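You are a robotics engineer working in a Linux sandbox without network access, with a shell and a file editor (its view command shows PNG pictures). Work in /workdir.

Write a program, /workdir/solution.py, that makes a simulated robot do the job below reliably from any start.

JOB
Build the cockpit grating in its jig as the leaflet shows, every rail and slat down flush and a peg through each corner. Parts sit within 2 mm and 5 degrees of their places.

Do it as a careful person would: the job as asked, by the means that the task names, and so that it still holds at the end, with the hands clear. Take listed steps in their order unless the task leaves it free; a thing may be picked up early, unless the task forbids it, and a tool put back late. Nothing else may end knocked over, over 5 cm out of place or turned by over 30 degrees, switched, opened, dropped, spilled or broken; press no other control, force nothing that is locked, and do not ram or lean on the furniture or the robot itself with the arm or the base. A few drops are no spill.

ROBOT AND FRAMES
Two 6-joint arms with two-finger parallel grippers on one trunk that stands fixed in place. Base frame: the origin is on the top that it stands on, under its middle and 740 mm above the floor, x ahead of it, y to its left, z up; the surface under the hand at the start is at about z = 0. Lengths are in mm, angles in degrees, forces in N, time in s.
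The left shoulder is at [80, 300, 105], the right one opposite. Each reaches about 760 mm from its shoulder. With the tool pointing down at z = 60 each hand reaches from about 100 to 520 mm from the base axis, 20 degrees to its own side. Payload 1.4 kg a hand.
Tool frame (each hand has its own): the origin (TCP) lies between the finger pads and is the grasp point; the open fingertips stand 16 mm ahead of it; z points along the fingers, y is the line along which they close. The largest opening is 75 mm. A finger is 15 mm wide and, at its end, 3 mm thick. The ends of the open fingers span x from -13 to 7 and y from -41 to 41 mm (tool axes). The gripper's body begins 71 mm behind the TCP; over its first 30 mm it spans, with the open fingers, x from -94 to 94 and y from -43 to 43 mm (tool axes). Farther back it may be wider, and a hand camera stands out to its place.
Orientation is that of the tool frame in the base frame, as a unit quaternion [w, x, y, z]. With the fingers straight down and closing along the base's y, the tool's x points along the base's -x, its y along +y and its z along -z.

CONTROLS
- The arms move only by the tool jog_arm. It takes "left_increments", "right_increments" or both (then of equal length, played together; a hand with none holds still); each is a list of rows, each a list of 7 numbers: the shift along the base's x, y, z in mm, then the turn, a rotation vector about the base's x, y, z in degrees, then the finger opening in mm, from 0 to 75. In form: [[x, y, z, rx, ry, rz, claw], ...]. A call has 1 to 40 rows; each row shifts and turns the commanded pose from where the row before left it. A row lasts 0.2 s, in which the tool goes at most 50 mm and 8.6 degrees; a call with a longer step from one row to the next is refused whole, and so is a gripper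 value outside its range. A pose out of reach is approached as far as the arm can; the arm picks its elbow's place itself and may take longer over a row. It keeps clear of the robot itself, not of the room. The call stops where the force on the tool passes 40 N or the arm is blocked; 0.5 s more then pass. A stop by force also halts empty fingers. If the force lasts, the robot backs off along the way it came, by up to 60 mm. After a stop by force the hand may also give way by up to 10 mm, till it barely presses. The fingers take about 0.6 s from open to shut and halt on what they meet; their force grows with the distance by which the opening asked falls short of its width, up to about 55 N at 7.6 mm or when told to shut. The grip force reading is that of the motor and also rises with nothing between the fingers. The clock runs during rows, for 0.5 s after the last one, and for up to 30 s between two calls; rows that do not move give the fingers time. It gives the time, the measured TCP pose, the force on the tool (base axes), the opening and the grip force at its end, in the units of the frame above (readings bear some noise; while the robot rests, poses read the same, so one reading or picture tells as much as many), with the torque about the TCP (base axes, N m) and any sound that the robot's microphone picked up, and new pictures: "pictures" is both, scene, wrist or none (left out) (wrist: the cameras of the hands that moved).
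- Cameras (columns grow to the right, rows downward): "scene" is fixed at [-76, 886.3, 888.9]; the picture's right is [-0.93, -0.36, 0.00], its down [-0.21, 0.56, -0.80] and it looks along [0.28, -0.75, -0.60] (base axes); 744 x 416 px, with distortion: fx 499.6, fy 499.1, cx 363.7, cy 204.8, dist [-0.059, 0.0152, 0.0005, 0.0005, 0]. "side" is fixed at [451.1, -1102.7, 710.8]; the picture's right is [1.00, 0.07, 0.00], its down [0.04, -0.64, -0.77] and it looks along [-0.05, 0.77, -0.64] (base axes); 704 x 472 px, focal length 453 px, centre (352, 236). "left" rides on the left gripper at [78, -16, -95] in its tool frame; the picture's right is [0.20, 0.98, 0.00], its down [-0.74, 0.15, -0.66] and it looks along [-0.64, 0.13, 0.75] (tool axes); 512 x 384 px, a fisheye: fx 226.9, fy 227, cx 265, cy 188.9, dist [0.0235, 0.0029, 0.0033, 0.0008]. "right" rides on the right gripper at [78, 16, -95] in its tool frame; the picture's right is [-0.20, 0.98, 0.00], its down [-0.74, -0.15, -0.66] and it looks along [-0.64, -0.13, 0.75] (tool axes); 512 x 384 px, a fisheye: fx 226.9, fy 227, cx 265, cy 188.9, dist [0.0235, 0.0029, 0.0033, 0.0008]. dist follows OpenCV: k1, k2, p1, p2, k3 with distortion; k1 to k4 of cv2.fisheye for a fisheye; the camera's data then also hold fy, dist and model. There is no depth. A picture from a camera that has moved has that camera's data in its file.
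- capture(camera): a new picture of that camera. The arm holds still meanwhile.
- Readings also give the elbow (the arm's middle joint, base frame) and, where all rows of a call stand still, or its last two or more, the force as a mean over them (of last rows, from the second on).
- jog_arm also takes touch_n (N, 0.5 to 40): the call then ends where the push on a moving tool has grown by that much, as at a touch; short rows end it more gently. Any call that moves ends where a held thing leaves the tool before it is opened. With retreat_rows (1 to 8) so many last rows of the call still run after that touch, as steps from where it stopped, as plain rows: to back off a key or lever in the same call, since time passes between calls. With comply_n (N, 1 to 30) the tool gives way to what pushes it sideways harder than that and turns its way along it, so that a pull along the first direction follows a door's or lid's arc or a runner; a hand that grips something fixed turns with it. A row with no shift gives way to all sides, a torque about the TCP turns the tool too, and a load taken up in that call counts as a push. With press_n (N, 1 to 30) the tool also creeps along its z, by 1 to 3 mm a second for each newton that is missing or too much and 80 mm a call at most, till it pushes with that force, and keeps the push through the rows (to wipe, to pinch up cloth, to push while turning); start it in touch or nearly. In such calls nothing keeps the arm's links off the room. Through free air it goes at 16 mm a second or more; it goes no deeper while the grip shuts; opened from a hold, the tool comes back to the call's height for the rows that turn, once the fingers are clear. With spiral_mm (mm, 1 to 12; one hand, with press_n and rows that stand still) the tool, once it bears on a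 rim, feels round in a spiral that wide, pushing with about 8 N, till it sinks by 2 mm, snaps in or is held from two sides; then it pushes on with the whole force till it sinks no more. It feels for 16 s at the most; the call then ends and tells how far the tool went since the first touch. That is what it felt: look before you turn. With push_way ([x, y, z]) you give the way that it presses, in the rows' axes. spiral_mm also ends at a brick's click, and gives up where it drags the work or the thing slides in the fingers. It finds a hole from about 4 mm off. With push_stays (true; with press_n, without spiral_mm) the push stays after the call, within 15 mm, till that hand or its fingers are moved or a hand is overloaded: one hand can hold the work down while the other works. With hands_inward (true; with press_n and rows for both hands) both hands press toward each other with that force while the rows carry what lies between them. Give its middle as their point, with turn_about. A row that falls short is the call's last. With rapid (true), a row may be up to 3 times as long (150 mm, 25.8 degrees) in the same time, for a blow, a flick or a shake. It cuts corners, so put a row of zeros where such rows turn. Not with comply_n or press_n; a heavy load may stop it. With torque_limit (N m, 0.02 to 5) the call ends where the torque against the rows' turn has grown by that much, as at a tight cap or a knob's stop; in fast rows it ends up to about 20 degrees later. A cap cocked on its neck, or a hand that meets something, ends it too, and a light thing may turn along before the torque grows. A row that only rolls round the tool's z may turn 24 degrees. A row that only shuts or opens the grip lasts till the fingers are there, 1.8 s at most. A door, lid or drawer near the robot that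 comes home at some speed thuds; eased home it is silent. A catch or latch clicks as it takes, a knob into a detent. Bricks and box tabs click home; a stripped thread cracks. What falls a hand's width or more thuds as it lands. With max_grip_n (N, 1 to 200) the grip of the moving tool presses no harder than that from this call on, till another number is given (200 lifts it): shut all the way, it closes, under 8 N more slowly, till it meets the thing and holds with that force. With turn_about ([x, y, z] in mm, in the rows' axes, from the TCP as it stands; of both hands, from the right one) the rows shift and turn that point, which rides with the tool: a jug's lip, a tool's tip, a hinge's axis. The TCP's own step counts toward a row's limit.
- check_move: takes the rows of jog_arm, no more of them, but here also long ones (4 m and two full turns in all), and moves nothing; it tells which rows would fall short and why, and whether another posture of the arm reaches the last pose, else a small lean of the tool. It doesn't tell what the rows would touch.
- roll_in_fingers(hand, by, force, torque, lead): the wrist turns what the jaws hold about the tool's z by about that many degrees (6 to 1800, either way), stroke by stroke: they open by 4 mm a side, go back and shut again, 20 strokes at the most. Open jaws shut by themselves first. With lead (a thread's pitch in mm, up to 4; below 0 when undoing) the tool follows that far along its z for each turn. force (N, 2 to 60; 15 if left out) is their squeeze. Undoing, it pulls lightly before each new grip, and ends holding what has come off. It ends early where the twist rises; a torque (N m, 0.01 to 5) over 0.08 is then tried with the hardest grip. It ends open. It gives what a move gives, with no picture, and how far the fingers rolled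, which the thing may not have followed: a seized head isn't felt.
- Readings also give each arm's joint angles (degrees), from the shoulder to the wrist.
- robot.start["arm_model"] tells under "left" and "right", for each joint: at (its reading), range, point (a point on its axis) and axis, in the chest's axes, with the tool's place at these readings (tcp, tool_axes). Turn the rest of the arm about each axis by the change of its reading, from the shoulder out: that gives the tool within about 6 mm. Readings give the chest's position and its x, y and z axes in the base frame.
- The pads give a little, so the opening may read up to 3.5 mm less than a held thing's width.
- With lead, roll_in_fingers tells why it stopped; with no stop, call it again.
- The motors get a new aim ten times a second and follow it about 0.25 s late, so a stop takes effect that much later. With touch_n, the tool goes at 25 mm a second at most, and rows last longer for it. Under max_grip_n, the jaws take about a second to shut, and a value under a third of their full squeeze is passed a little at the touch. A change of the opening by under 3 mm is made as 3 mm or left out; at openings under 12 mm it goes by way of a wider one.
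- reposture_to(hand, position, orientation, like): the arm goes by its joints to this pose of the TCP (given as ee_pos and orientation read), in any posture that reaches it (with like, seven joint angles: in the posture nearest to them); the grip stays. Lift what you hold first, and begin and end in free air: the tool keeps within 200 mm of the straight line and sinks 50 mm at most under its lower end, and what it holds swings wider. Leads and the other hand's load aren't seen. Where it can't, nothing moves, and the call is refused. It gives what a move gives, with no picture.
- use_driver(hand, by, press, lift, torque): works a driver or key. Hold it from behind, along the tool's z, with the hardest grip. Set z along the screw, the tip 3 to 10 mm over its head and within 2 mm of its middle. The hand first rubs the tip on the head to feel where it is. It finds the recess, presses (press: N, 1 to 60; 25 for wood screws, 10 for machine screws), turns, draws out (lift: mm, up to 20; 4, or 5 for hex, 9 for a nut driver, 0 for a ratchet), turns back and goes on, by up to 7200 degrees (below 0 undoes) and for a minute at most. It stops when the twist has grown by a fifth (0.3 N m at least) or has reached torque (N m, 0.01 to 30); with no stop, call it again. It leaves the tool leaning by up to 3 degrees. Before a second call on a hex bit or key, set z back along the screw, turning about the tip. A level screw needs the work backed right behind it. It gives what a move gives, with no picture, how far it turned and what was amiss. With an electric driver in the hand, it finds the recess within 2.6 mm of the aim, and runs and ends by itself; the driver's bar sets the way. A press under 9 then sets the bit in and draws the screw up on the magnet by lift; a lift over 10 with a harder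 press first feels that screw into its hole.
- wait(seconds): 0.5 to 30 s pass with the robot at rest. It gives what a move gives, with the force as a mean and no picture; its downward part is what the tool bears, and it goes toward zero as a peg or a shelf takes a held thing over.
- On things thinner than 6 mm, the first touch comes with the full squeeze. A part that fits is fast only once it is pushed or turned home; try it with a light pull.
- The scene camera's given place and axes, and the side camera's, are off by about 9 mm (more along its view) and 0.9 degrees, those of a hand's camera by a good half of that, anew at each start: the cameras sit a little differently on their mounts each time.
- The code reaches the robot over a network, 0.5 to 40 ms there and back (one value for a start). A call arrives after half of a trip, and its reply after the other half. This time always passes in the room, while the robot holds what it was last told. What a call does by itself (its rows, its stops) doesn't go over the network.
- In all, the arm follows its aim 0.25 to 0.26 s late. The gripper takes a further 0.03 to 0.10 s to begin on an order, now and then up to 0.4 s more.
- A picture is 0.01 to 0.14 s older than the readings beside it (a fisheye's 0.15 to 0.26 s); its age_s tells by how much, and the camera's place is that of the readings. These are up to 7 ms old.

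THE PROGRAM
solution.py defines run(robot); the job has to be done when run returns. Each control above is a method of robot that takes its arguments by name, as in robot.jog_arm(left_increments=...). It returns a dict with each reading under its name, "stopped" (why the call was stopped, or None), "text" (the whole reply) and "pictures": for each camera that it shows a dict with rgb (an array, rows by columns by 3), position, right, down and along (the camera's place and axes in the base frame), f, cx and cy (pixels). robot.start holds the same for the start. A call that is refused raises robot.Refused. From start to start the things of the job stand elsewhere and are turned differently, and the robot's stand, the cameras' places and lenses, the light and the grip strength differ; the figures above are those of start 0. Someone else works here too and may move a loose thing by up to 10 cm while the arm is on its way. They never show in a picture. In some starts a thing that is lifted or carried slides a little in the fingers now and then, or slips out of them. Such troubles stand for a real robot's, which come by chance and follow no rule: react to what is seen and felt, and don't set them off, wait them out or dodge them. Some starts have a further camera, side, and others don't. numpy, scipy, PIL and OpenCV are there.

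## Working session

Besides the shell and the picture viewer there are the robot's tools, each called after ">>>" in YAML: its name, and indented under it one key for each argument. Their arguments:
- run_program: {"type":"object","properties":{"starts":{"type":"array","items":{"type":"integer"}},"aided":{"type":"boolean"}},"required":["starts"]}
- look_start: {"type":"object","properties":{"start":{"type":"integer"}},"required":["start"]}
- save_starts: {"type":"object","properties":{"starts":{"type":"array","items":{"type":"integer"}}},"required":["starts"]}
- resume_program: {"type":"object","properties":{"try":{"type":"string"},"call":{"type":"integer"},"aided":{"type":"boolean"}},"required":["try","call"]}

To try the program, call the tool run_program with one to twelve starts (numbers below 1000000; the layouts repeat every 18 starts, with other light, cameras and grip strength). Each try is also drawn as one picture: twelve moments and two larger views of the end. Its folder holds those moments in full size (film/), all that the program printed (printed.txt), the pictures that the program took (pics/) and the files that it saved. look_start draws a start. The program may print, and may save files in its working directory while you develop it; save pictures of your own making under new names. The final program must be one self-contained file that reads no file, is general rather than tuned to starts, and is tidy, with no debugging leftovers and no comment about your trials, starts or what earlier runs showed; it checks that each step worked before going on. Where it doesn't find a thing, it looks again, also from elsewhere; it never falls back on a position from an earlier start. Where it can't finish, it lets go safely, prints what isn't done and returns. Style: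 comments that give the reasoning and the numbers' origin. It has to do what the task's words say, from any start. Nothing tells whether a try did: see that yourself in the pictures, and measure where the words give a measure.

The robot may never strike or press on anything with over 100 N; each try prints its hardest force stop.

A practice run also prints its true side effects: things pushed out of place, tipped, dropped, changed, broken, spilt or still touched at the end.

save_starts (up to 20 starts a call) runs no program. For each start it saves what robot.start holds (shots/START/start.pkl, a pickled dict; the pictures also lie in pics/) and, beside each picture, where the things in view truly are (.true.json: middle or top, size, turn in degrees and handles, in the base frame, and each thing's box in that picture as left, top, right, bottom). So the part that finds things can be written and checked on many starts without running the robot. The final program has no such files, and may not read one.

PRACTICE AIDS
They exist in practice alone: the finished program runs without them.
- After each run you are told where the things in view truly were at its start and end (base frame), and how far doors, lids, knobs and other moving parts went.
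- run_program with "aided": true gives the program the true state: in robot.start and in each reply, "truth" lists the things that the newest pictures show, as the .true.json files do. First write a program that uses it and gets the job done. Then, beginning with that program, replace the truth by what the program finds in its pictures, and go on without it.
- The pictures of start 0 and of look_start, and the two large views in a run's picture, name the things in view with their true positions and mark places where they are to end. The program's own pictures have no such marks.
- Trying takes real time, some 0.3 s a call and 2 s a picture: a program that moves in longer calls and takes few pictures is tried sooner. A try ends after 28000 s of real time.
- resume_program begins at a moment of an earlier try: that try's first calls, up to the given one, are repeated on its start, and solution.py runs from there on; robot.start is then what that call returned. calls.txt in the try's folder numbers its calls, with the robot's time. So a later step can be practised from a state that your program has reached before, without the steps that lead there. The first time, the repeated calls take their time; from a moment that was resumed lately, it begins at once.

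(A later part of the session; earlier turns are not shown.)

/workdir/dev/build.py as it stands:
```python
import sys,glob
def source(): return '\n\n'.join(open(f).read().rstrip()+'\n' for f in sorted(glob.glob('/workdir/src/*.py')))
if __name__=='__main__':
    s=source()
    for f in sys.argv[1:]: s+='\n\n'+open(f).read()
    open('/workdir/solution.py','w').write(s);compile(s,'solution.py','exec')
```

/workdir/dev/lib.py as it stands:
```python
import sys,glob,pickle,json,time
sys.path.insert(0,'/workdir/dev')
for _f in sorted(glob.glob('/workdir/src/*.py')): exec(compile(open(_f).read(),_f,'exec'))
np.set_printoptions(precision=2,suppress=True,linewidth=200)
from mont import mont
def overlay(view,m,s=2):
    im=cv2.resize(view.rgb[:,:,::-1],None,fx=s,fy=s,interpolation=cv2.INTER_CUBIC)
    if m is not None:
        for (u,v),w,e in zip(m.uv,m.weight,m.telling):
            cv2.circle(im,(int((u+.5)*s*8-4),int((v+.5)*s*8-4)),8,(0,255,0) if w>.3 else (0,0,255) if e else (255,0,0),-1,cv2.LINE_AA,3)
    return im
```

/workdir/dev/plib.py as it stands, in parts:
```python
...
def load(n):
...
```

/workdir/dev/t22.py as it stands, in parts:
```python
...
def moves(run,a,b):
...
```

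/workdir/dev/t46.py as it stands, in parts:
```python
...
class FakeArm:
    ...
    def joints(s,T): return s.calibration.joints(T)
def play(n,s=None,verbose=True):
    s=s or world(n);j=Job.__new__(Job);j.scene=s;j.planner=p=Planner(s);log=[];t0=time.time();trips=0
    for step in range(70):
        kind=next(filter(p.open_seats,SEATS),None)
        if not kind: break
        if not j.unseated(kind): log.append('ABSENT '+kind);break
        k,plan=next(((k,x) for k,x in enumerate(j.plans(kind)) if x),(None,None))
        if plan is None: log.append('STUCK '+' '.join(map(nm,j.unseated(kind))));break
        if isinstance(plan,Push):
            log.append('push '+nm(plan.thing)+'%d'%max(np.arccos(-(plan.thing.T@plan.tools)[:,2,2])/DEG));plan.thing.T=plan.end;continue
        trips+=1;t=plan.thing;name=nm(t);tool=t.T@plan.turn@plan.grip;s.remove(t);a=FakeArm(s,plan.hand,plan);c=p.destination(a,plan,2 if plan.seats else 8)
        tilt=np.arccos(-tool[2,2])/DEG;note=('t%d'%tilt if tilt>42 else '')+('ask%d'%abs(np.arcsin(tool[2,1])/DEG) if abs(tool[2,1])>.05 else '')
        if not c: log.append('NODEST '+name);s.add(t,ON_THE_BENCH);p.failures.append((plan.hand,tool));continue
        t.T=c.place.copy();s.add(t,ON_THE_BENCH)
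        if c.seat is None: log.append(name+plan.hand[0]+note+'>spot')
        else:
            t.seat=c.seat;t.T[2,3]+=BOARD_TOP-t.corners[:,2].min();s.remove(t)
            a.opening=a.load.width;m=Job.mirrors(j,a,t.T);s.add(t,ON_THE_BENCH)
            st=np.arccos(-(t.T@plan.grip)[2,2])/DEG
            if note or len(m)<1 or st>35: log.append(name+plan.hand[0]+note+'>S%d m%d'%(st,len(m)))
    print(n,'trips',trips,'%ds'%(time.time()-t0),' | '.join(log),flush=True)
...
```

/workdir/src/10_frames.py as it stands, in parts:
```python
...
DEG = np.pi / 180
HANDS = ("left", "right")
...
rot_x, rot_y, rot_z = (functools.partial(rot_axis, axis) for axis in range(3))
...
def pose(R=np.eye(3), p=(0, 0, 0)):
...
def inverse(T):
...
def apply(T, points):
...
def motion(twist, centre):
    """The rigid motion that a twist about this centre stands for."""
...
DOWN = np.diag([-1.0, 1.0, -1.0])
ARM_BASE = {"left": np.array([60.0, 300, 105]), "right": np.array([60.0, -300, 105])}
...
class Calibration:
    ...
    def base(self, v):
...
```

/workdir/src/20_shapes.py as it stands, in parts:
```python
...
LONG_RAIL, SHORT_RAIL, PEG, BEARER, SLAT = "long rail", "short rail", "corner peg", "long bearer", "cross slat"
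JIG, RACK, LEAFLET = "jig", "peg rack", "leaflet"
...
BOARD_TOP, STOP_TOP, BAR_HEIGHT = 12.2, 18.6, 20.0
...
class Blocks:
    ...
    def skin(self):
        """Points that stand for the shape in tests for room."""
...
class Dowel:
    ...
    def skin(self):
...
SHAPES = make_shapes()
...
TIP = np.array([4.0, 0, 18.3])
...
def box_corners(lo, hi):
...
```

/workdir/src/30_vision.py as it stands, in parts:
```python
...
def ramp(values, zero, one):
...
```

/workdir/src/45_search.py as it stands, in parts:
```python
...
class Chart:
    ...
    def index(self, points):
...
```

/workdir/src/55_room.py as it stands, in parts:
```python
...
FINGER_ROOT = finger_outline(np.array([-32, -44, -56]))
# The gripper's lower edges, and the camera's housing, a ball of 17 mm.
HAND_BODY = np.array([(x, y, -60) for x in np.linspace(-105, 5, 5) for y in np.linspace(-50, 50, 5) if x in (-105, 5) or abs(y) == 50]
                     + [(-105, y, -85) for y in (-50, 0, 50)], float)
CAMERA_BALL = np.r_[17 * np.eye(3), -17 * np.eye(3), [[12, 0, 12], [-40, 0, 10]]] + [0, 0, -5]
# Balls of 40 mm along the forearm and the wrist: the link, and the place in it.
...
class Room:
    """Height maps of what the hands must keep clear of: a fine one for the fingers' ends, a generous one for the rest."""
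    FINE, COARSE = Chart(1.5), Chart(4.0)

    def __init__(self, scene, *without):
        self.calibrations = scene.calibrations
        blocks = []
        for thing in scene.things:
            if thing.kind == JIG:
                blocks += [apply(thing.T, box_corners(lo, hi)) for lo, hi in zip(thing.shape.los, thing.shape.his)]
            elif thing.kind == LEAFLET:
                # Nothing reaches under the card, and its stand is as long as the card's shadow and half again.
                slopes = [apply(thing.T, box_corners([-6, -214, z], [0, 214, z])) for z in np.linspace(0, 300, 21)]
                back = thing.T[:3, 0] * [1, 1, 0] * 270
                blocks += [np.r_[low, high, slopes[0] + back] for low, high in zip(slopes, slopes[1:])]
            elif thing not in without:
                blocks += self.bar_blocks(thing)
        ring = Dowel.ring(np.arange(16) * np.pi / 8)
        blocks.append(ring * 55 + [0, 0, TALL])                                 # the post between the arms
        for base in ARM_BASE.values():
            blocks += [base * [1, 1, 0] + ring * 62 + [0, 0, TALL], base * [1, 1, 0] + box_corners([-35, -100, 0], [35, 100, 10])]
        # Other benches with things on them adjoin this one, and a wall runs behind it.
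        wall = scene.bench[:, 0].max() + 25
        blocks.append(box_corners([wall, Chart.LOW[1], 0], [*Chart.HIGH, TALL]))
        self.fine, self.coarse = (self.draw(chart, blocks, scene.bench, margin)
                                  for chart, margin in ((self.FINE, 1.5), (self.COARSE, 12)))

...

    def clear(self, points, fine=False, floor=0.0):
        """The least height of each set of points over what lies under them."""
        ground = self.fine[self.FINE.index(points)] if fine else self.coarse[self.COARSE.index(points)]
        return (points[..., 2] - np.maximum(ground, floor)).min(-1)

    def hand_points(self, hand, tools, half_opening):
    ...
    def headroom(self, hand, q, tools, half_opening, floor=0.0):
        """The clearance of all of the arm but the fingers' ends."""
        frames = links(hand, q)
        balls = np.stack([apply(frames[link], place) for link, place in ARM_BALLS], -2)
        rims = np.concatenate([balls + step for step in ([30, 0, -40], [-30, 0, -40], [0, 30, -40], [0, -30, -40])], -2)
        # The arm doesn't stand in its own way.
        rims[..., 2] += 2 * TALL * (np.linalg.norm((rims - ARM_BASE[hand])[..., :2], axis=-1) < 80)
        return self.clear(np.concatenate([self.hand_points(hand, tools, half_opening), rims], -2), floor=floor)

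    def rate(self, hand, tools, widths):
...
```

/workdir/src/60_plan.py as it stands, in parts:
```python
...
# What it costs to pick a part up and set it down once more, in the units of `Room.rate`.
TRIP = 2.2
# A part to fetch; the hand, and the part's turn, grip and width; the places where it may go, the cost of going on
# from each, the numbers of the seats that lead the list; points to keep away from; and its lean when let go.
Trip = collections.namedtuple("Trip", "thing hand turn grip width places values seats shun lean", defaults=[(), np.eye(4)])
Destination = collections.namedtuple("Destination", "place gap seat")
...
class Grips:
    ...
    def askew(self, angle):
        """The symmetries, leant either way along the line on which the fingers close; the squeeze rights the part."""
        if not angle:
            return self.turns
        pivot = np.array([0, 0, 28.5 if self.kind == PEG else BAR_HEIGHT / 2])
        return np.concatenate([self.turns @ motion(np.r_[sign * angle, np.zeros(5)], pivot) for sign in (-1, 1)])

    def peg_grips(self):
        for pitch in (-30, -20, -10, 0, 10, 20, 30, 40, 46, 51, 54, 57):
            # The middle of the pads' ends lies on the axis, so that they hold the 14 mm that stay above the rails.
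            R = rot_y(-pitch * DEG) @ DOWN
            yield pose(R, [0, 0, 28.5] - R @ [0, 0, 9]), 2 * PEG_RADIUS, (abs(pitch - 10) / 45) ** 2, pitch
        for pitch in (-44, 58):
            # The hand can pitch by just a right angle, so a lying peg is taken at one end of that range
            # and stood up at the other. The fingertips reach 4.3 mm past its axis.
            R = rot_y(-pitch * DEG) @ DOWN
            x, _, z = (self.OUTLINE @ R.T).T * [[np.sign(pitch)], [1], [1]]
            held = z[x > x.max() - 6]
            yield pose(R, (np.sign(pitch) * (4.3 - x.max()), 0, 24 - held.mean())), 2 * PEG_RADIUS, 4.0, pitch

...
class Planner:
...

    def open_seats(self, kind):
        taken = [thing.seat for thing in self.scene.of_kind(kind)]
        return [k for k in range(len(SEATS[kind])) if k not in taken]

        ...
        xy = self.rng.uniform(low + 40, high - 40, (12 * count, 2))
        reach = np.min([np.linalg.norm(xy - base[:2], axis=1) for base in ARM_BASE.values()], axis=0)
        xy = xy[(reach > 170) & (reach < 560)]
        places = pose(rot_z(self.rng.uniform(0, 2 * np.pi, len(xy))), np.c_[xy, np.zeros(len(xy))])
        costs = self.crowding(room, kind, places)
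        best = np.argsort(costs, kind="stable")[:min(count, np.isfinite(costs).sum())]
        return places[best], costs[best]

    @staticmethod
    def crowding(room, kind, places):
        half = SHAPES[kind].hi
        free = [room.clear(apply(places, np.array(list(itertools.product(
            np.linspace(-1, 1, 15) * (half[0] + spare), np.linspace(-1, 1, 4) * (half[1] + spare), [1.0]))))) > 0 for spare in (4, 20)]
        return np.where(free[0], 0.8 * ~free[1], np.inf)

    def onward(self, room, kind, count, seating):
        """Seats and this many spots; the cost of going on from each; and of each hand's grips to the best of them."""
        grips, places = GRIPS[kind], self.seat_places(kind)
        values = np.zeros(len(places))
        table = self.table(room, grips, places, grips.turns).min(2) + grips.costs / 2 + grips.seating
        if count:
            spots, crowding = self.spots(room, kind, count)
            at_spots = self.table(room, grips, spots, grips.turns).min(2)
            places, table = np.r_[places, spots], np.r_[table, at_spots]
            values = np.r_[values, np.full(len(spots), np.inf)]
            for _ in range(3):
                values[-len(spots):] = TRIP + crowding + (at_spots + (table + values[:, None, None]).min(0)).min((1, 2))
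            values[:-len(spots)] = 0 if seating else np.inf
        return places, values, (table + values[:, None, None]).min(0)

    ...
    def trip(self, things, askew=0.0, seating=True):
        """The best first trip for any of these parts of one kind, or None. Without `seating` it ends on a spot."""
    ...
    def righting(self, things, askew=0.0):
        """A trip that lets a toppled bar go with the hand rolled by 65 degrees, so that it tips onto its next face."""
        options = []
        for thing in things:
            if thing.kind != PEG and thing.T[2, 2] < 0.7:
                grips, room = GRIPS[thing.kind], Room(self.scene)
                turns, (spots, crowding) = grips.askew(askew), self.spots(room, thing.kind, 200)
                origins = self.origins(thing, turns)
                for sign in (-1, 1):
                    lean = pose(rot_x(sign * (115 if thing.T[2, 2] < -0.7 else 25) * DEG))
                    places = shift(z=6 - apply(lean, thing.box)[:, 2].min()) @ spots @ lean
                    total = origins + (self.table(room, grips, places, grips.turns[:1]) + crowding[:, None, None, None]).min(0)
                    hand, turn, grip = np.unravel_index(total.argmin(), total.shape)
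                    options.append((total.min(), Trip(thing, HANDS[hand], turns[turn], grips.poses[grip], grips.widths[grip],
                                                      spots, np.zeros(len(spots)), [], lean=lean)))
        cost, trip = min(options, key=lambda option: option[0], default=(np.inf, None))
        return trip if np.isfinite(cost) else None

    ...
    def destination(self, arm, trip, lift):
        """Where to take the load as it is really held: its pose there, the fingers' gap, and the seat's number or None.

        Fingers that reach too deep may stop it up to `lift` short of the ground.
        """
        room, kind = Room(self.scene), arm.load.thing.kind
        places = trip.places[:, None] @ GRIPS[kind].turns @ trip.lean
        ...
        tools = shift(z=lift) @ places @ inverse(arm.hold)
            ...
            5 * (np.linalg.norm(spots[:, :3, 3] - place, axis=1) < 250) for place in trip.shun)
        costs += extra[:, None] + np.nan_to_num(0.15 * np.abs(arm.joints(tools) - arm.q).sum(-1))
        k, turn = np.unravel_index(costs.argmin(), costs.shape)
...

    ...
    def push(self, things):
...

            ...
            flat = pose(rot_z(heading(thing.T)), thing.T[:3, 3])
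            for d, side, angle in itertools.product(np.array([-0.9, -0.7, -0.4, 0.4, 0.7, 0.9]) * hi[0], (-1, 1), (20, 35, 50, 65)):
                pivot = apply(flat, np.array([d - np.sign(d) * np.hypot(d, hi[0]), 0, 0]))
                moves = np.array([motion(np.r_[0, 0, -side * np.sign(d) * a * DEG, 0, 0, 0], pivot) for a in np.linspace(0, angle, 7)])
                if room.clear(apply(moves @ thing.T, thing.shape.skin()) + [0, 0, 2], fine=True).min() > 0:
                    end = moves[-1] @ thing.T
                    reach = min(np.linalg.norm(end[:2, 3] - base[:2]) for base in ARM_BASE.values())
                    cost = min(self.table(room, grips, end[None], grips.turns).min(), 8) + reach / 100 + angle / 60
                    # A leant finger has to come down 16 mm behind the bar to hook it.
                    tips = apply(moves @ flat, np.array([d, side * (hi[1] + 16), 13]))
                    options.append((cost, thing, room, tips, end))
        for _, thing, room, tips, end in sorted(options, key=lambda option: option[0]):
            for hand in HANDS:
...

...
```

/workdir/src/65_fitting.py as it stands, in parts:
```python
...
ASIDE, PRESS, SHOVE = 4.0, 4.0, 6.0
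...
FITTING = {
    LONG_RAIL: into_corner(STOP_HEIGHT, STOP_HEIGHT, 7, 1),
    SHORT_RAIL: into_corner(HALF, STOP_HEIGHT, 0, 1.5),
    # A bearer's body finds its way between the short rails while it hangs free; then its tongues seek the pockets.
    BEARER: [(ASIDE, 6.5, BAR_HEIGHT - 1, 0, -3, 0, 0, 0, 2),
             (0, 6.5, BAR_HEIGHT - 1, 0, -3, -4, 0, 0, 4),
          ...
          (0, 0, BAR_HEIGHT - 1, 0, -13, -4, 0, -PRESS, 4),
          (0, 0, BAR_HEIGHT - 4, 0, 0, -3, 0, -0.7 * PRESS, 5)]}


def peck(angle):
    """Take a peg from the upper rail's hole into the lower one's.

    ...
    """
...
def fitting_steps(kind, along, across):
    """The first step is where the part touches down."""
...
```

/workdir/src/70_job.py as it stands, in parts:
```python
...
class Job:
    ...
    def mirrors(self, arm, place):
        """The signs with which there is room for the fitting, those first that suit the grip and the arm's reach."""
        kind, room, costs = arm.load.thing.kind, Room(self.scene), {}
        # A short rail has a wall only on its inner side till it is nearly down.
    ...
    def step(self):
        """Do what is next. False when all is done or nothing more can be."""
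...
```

```bash
cd /workdir && python - <<'EOF'
import re
def sub(f,a,b,n=1):
    s=open(f).read();assert s.count(a)>=1,(f,a[:60]);open(f,'w').write(s.replace(a,b) if n==0 else s.replace(a,b,n))
R='src/55_room.py'
sub(R,'''# The gripper's lower edges, and the camera's housing, a ball of 17 mm.
HAND_BODY = np.array([(x, y, -60) for x in np.linspace(-105, 5, 5) for y in np.linspace(-50, 50, 5) if x in (-105, 5) or abs(y) == 50]
                     + [(-105, y, -85) for y in (-50, 0, 50)], float)
''','''# The edges of the gripper's body, and the camera's housing, a ball of 17 mm.
HAND_BODY = np.array([(x, y, z) for z, count in ((-62, 8), (-82, 3), (-101, 4))
                      for x in np.linspace(-98, 5, count) for y in np.linspace(-46, 46, count) if x in (-98, 5) or abs(y) == 46])
''')
sub(R,'''    """Height maps of what the hands must keep clear of: a fine one for the fingers' ends, a generous one for the rest."""
''','''    """What the hands must keep clear of: the leaflet, a fine height map for the fingers' ends, a generous one for the rest."""
''')
sub(R,'''        self.calibrations = scene.calibrations
        blocks = []
''','''        self.calibrations, self.leaflets, blocks = scene.calibrations, [], []
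''')
sub(R,'''                # Nothing reaches under the card, and its stand is as long as the card's shadow and half again.
                slopes = [apply(thing.T, box_corners([-6, -214, z], [0, 214, z])) for z in np.linspace(0, 300, 21)]
                back = thing.T[:3, 0] * [1, 1, 0] * 270
                blocks += [np.r_[low, high, slopes[0] + back] for low, high in zip(slopes, slopes[1:])]
''','''                self.leaflets.append(inverse(thing.T))
''')
sub(R,'''    def clear(self, points, fine=False, floor=0.0):
        """The least height of each set of points over what lies under them."""
        ground = self.fine[self.FINE.index(points)] if fine else self.coarse[self.COARSE.index(points)]
        return (points[..., 2] - np.maximum(ground, floor)).min(-1)
''','''    def leaflet_gap(self, points):
        """The distance from the card and all that is behind it, less the 5 mm by which its place may be in doubt."""
        gaps = np.full(points.shape[:-2], np.inf)
        for T in self.leaflets:
            x, y, z = np.moveaxis(apply(T, points), -1, 0)
            out = np.array([-x, np.abs(y), z]).T - SHAPES[LEAFLET].hi * [0, 1, 1]
            gaps = (np.linalg.norm(np.maximum(out, 0), axis=-1) + np.minimum(out.max(-1), 0)).T.min(-1) - 5
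        return gaps

    def clear(self, points, fine=False, floor=0.0):
        """The least height of each set of points over what lies under them, or its distance from the leaflet."""
        ground = self.fine[self.FINE.index(points)] if fine else self.coarse[self.COARSE.index(points)]
        return np.minimum((points[..., 2] - np.maximum(ground, floor)).min(-1), self.leaflet_gap(points))
''')
sub(R,'''        return self.clear(np.concatenate([self.hand_points(hand, tools, half_opening), rims], -2), floor=floor)
''','''        points = np.concatenate([self.hand_points(hand, tools, half_opening), rims], -2)
        return np.minimum(self.clear(points, floor=floor), self.leaflet_gap(balls) - 38)
''')
P='src/60_plan.py'
sub(P,'''        if not angle:
            return self.turns
        pivot = np.array([0, 0, 28.5 if self.kind == PEG else BAR_HEIGHT / 2])
        return np.concatenate([self.turns @ motion(np.r_[sign * angle, np.zeros(5)], pivot) for sign in (-1, 1)])
''','''        pivot, yaws = ([0, 0, PEG_GRIP], (-5, 0, 5)) if self.kind == PEG else ([0, 0, BAR_HEIGHT / 2], (0,))
        return np.concatenate([self.turns @ pose(rot_z(yaw * DEG)) @ motion(np.r_[lean, np.zeros(5)], np.array(pivot))
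                               for yaw in yaws for lean in {-angle, angle}])
''')
sub(P,'''            # The middle of the pads' ends lies on the axis, so that they hold the 14 mm that stay above the rails.
            R = rot_y(-pitch * DEG) @ DOWN
            yield pose(R, [0, 0, 28.5] - R @ [0, 0, 9])''','''            R = rot_y(-pitch * DEG) @ DOWN
            yield pose(R, [0, 0, PEG_GRIP] - R @ [0, 0, 9])''')
sub(P,'''TRIP = 2.2
''','''TRIP = 2.2
# The middle of the pads' ends lies this high on a peg's axis, so that they hold the 14 mm that stay above the rails.
PEG_GRIP = 28.5
''')
sub(P,'''    def open_seats(self, kind):''','''    def fitting(self, room, hand, kind, places, grips):
        """For parts with these seats and grips, the cost of working them in with each of their MIRRORS."""
        offsets = np.array([[step[0] for step in fitting_steps(kind, *mirror)[:7]] for mirror in MIRRORS[kind]])
        tools = places[:, None, None] @ offsets @ grips[..., None, None, :, :]
        calibration = self.scene.calibrations[hand]
        q = calibration.joints(tools)
        head = np.nan_to_num(room.headroom(hand, q, tools, SHAPES[kind].hi[1])).min(-1)
        spare = calibration.spare(q).min(-1)
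        return np.where((head > -2) & (spare > -DEG), 2 * ramp(spare, 10 * DEG, 0) + 3 * ramp(head, 10, 0), np.inf)

    def open_seats(self, kind):''')
sub(P,'''        table = self.table(room, grips, places, grips.turns).min(2) + grips.costs / 2 + grips.seating
''','''        table = self.table(room, grips, places, grips.turns) + grips.costs / 2 + grips.seating
        for k, hand in enumerate(HANDS):
            at, turn, grip = np.nonzero(table[:, k] < 6)
            costs = self.fitting(room, hand, kind, places[at] @ grips.turns[turn], grips.poses[grip])
            table[at, k, turn, grip] += costs.min(1)
        table = table.min(2)
''')
sub(P,'''        costs += extra[:, None] +''','''        at, turn = np.nonzero(np.isfinite(costs[:len(trip.seats)]))
        costs[at, turn] += self.fitting(room, arm.hand, kind, places[at, turn], inverse(arm.hold)).min(1)
        costs += extra[:, None] +''')
sub(P,'''            for d, side, angle in itertools.product(np.array([-0.9, -0.7, -0.4, 0.4, 0.7, 0.9]) * hi[0], (-1, 1), (20, 35, 50, 65)):''',
'''            shares = np.array([-0.9, -0.7, -0.4, 0.4, 0.7, 0.9])
            for d, side, angle in itertools.product(shares * hi[0], (-1, 1), (20, 35, 50, 65)):''')
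sub(P,'''                if room.clear(apply(moves @ thing.T, thing.shape.skin()) + [0, 0, 2], fine=True).min() > 0:
                    end = moves[-1] @ thing.T
                    reach = min(np.linalg.norm(end[:2, 3] - base[:2]) for base in ARM_BASE.values())
                    cost = min(self.table(room, grips, end[None], grips.turns).min(), 8) + reach / 100 + angle / 60
                    # A leant finger has to come down 16 mm behind the bar to hook it.
                    tips = apply(moves @ flat, np.array([d, side * (hi[1] + 16), 13]))
                    options.append((cost, thing, room, tips, end))
''','''                if room.clear(apply(moves @ thing.T, thing.shape.skin()) + [0, 0, 2], fine=True).min() > 0:
                    end = moves[-1] @ thing.T
                    grip, nearer = self.table(room, grips, end[None], grips.turns).min(), reach(thing.T) - reach(end)
                    # A leant finger has to come down well behind the bar to hook it.
                    for behind, doubt in ((16, 0), (9, 3)) if grip < 8 or nearer > 4 else ():
                        tips = apply(moves @ flat, np.array([d, side * (hi[1] + behind), BAR_HEIGHT - 0.44 * behind]))
                        options.append((min(grip, 8) - nearer / 100 + angle / 60 + doubt, thing, room, tips, end))
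''')
sub(P,'''        options = []
        for thing in things:
            room, grips, hi''','''        def reach(T):
            return min(np.linalg.norm(T[:3, 3] - base) for base in ARM_BASE.values())

        options = []
        for thing in things:
            room, grips, hi''')
F='src/65_fitting.py'
sub(F,'''def peck(angle):''','''# The signs by which a fitting may be mirrored. A short rail has a wall only on its inner side till it is nearly down.
MIRRORS = {kind: list(itertools.product((1, -1), (-1,) if kind == SHORT_RAIL else (1, -1))) for kind in FITTING}


def peck(angle):''')
s=open(F).read();s=s.replace('''-0.7 * PRESS, 5)]}


# The signs''','''-0.7 * PRESS, 5)]}
# The signs''');open(F,'w').write(s)
J='src/70_job.py'
s=open(J).read();a=s.index("        kind, room, costs = arm.load.thing.kind, Room(self.scene), {}");b=s.index("    @staticmethod\n    def run_steps")
s=s[:a]+'''        kind, grip = arm.load.thing.kind, inverse(arm.hold)
        costs = self.planner.fitting(Room(self.scene), arm.hand, kind, place[None], grip)[0]
        # With the low end on the grip's side, the press has less leverage to pivot the part in the fingers.
        costs += [across < 0 if kind == PEG else along * apply(grip, TIP)[0] > 0 for along, across in MIRRORS[kind]]
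        return [MIRRORS[kind][k] for k in np.argsort(costs, kind="stable") if np.isfinite(costs[k])]

'''+s[b:];open(J,'w').write(s)
EOF
sed -i 's/a.opening=a.load.width;m=/m=/' dev/t46.py
export OMP_NUM_THREADS=1 OPENBLAS_NUM_THREADS=1
timeout 560 python dev/t46.py 0 1 2 3 4 5 6 7 8 > /tmp/t46a.txt 2>&1 &
timeout 560 python dev/t46.py 9 10 12 13 14 15 16 17 > /tmp/t46b.txt 2>&1 ; wait; cat /tmp/t46a.txt /tmp/t46b.txt | cut -c1-700
```

```text
0 trips 19 10s cp(541,-656)r>S39 m4 | lb(314,310)l>spot | cs(430,-700)r>spot | push cs(743,-490)62 | cs(684,-511)r>spot
1 trips 20 10s lr(341,-28)r>spot | cp(561,-694)rt46>spot | lb(482,309)l>spot | cs(605,-498)rask12>spot
2 trips 17 6s lb(253,340)l>spot | push cs(690,-443)43
3 trips 19 8s lb(473,152)l>spot | lb(341,241)l>spot | push cs(707,-594)44 | cs(683,-620)rt43>spot
4 trips 19 9s lr(399,41)l>spot | cp(547,-658)r>spot | cp(668,-437)rt52ask11>spot
5 trips 19 9s lb(435,293)l>spot | lb(378,208)l>spot | push cs(698,-582)47 | cs(670,-603)rt43>spot
6 trips 20 12s cp(634,-536)rt46>spot | lb(440,230)l>spot | push cs(492,-821)41 | cs(492,-786)r>spot | push cs(694,-685)63 | cs(651,-709)rt43>spot
7 trips 19 10s cp(605,-603)rt46>spot | cp(742,-407)rt57>spot | lb(585,259)l>spot
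8 trips 18 7s cp(573,-602)r>spot | cs(395,-698)rask12>spot
9 trips 20 8s lr(367,2)l>spot | lb(406,227)l>spot | cs(637,-609)rt43>spot | cs(655,-536)r>spot
10 trips 21 13s lr(404,351)l>spot | cp(392,-267)r>spot | cp(568,-248)r>spot | cp(547,-316)r>spot | push lb(471,713)33 | cs(553,-45)r>S37 m4 | push cs(676,-105)40 | cs(652,-148)r>spot
12 trips 19 10s cs(464,-393)r>spot | cp(662,-533)rt46>spot | lb(273,312)l>spot | cs(532,-697)rt43>S43 m4
13 trips 18 9s cp(624,-550)r>S39 m4 | cs(577,-485)rt43>spot | push cs(606,-771)63 | push cs(575,-789)44 | cs(545,-807)rt43>spot
14 trips 20 10s lr(380,-19)l>spot | cp(603,-579)r>spot | lb(382,338)l>spot | cs(676,-501)r>spot
15 trips 18 9s cp(664,-405)r>S39 m4 | cp(695,-334)rt47ask12>spot | cs(569,-353)r>spot
16 trips 17 7s lb(484,299)l>spot | push cs(654,-526)43
17 trips 19 9s cp(657,-513)rt46>spot | lb(321,235)l>spot | cs(620,-644)rt45ask12>spot
```

```bash
cd /workdir && sed -i 's/np.nonzero(table\[:, k\] < 6)/np.nonzero(np.isfinite(table[:, k]))/' src/60_plan.py && python dev/build.py dev/trace.py && export OMP_NUM_THREADS=1 OPENBLAS_NUM_THREADS=1 && timeout 560 python dev/mock.py 4 2>&1 | tail -15; grep -v "look\|glide\|ran \|  at \|gripped" dev/mockrun/out.txt | cut -c1-170 | tail -70
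```

```text
The grating is built.
mock done: calls 481 pics 152 sim s 762 real 122
#217 t338 FETCH cp(395,-664) right tip [-5.6  0.  20. ] tilt 10 askew -0 spots 0 q [ -56.   46.  -30.  -17.    9. -102.]
#228 t353 PUTIN corner peg 2 gap 9.0 q [ -7.  37. -18. -19.   9. -96.]
   #230 t357 WORK (-1, 1)
      END [0.1 0.6 0.7|0.1 0.1 -0.0] F [0, 0, 0]
   #242 t375 ACCEPT cp(517,-288) [ 0.1 -0.1] ['0.98/22'] 
#242 t375 FETCH cp(667,-443) right tip [ 4.7  0.  19.5] tilt 52 askew 12 spots 250 q [-21.  54. -35. -62.  33.  17.]
#257 t397 SETDOWN [386.2 -667.5 0.0|0.0 0.0 5.3] 9.0
#265 t407 FETCH cp(386,-665) right tip [-5.6  0.  20. ] tilt 10 askew -0 spots 0 q [ -57.   46.  -29.  -18.    9. -100.]
#276 t425 PUTIN corner peg 3 gap 9.0 q [  15.   45.  -32.  -14.    9. -103.]
   #278 t430 WORK (-1, 1)
      END [-0.1 0.4 0.6|0.1 -0.0 0.0] F [0, 0, 0]
   #290 t448 ACCEPT cp(520,-108) [0.1 0.2] ['0.95/20'] 
#290 t448 FETCH lb(392,145) right tip [-18.6   0.    5. ] tilt 30 askew 0 spots 0 q [ 61.  56. -45. -25. -27. -55.]
#302 t464 PUTIN long bearer 1 gap 9.0 q [ 23.  -5.  42. -63. -12. -18.]
   #304 t467 WORK (1, 1)
      END [-0.3 0.1 0.7|-0.0 -0.0 -0.0] F [0, 0, 0]
   #317 t489 ACCEPT lb(387,-196) [0.4 0.2] ['0.95/184'] 
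#317 t489 FETCH lb(328,232) right tip [-60.6   0.    5. ] tilt 30 askew -0 spots 0 q [ 73.  54. -41. -31. -23. -45.]
#326 t500 PUTIN long bearer 2 gap 5.5 q [ 36.  -8.  44. -60. -18. -30.]
   #328 t504 WORK (1, 1)
      END [0.1 0.0 0.7|0.1 -0.1 -0.1] F [0, 0, 0]
   #341 t525 ACCEPT lb(387,-154) [0.3 0.1] ['0.92/142'] 
#341 t525 FETCH lb(532,84) right tip [-60.6   0.    5. ] tilt 30 askew 0 spots 0 q [ 48.  57. -46. -31. -23. -42.]
#351 t537 PUTIN long bearer 0 gap 5.5 q [ 17. -18.  52. -62.  -9. -13.]
   #353 t540 WORK (1, 1)
      END [0.2 -0.0 0.8|0.0 -0.1 -0.0] F [0, 0, 0]
   #366 t562 ACCEPT lb(386,-238) [0.3 0.1] ['0.93/150'] 
#366 t562 FETCH cs(290,-706) right tip [20.3  0.   9.8] tilt 20 askew -0 spots 0 q [-61.  41. -22. -32. -15. -43.]
#375 t574 PUTIN cross slat 4 gap 3.5 q [ 15.  31.  -7. -27.  19.  76.]
   #377 t582 WORK (-1, -1)
      END [0.0 -0.1 0.6|-0.0 0.0 0.1] F [0, 0, 0]
   #387 t598 ACCEPT cs(471,-197) [0.4 0.4] ['0.86/40'] 
#387 t598 FETCH cs(324,-473) right tip [20.3  0.   9.8] tilt 20 askew -0 spots 0 q [-34.   8.  27. -45. -17. -52.]
#396 t613 PUTIN cross slat 2 gap 5.5 q [ 19.  13.  18. -36.  18.  72.]
   #398 t620 WORK (-1, 1)
      END [0.1 0.1 0.6|-0.0 0.0 -0.0] F [0, 0, 0]
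   #408 t637 ACCEPT cs(387,-196) [0.2 0.5] ['0.93/43'] 
#408 t637 FETCH cs(501,-458) right tip [20.3  0.   9.8] tilt 20 askew 0 spots 0 q [-20.  43. -24. -24. -19. -65.]
#419 t654 PUTIN cross slat 3 gap 3.5 q [ 17.  22.   6. -32.  19.  74.]
   #421 t661 WORK (-1, 1)
      END [-0.1 0.1 0.8|0.0 -0.0 0.0] F [0, 0, 0]
   #431 t678 ACCEPT cs(429,-196) [0.2 0.2] ['0.89/39'] 
#431 t678 FETCH cs(445,-426) right tip [17.7  0.   9.5] tilt 10 askew -0 spots 0 q [-13.  29.  -1. -25.   9.  96.]
#440 t688 PUTIN cross slat 0 gap 5.5 q [ 31.   0.  33. -36.   8.  61.]
   #442 t691 WORK (-1, 1)
      END [0.0 0.1 0.3|-0.0 0.0 0.0] F [0, 0, 0]
   #452 t707 ACCEPT cs(303,-195) [0.2 0. ] ['0.80/49'] 
#452 t707 FETCH cs(556,-471) right tip [-19.4   0.   10. ] tilt 30 askew 0 spots 0 q [-11.  52. -39. -21. -29. -68.]
#462 t723 PUTIN cross slat 1 gap 5.5 q [  8.   2.  31. -36.  30.  83.]
   #464 t730 WORK (1, 1)
      END [0.2 0.1 0.5|-0.0 0.0 0.0] F [0, 0, 0]
   #474 t747 ACCEPT cs(345,-195) [0.1 0.2] ['0.87/41'] 
#474 t747 CHECK
      review lr(385,-285) [0.5 0.5] ['0.87/68', '0.87/65', '0.82/68']
      review lr(388,-106) [0.5 0.7] ['0.84/100', '0.91/93', '0.80/113']
      review sr(255,-194) [ 0.1 -0.2] ['0.83/111', '0.91/89', '0.90/85']
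      review sr(518,-197) [0.5 0.2] ['0.80/97', '0.89/108', '0.91/93']
      review cp(254,-284) [ 0.1 -0.4] ['0.97/17', '0.96/9', '0.99/3']
      review cp(256,-104) [ 0.1 -0.2] ['0.93/18', '0.96/11', '0.97/15']
      review cp(517,-287) [ 0.3 -0.2] ['0.94/18', '0.98/14', '0.89/15']
      review cp(520,-108) [ 0.3 -0. ] ['0.00/0', '0.96/16', '0.85/19']
      review lb(387,-196) [0.1 0. ] ['0.73/102', '0.92/61', '0.84/92']
      review lb(387,-154) [0.3 0.7] ['0.77/139', '0.80/95', '0.71/112']
      review lb(386,-238) [0.3 0.2] ['0.78/112', '0.87/78', '0.70/77']
      review cs(471,-197) [ 0.5 -0. ] ['0.89/63', '0.93/50', '0.89/53']
      review cs(387,-196) [ 0.2 -0.4] ['0.87/29', '0.86/31', '0.93/48']
      review cs(429,-196) [ 0.3 -0.3] ['0.92/57', '0.91/51', '0.87/56']
      review cs(303,-195) [ 0.1 -0.4] ['0.84/65', '0.91/47', '0.93/51']
      review cs(345,-195) [ 0.2 -0.4] ['0.89/48', '0.91/32', '0.90/44']
#481 t761 END cpu 121 mem 359 open {}
```

```bash
cd /workdir
cp -r src /tmp/src_ctx8a; df -h /workdir | tail -1; du -sh runs
```

```text
/dev/vda        252G  3.0G   79G   4% /
1.4G	runs
```

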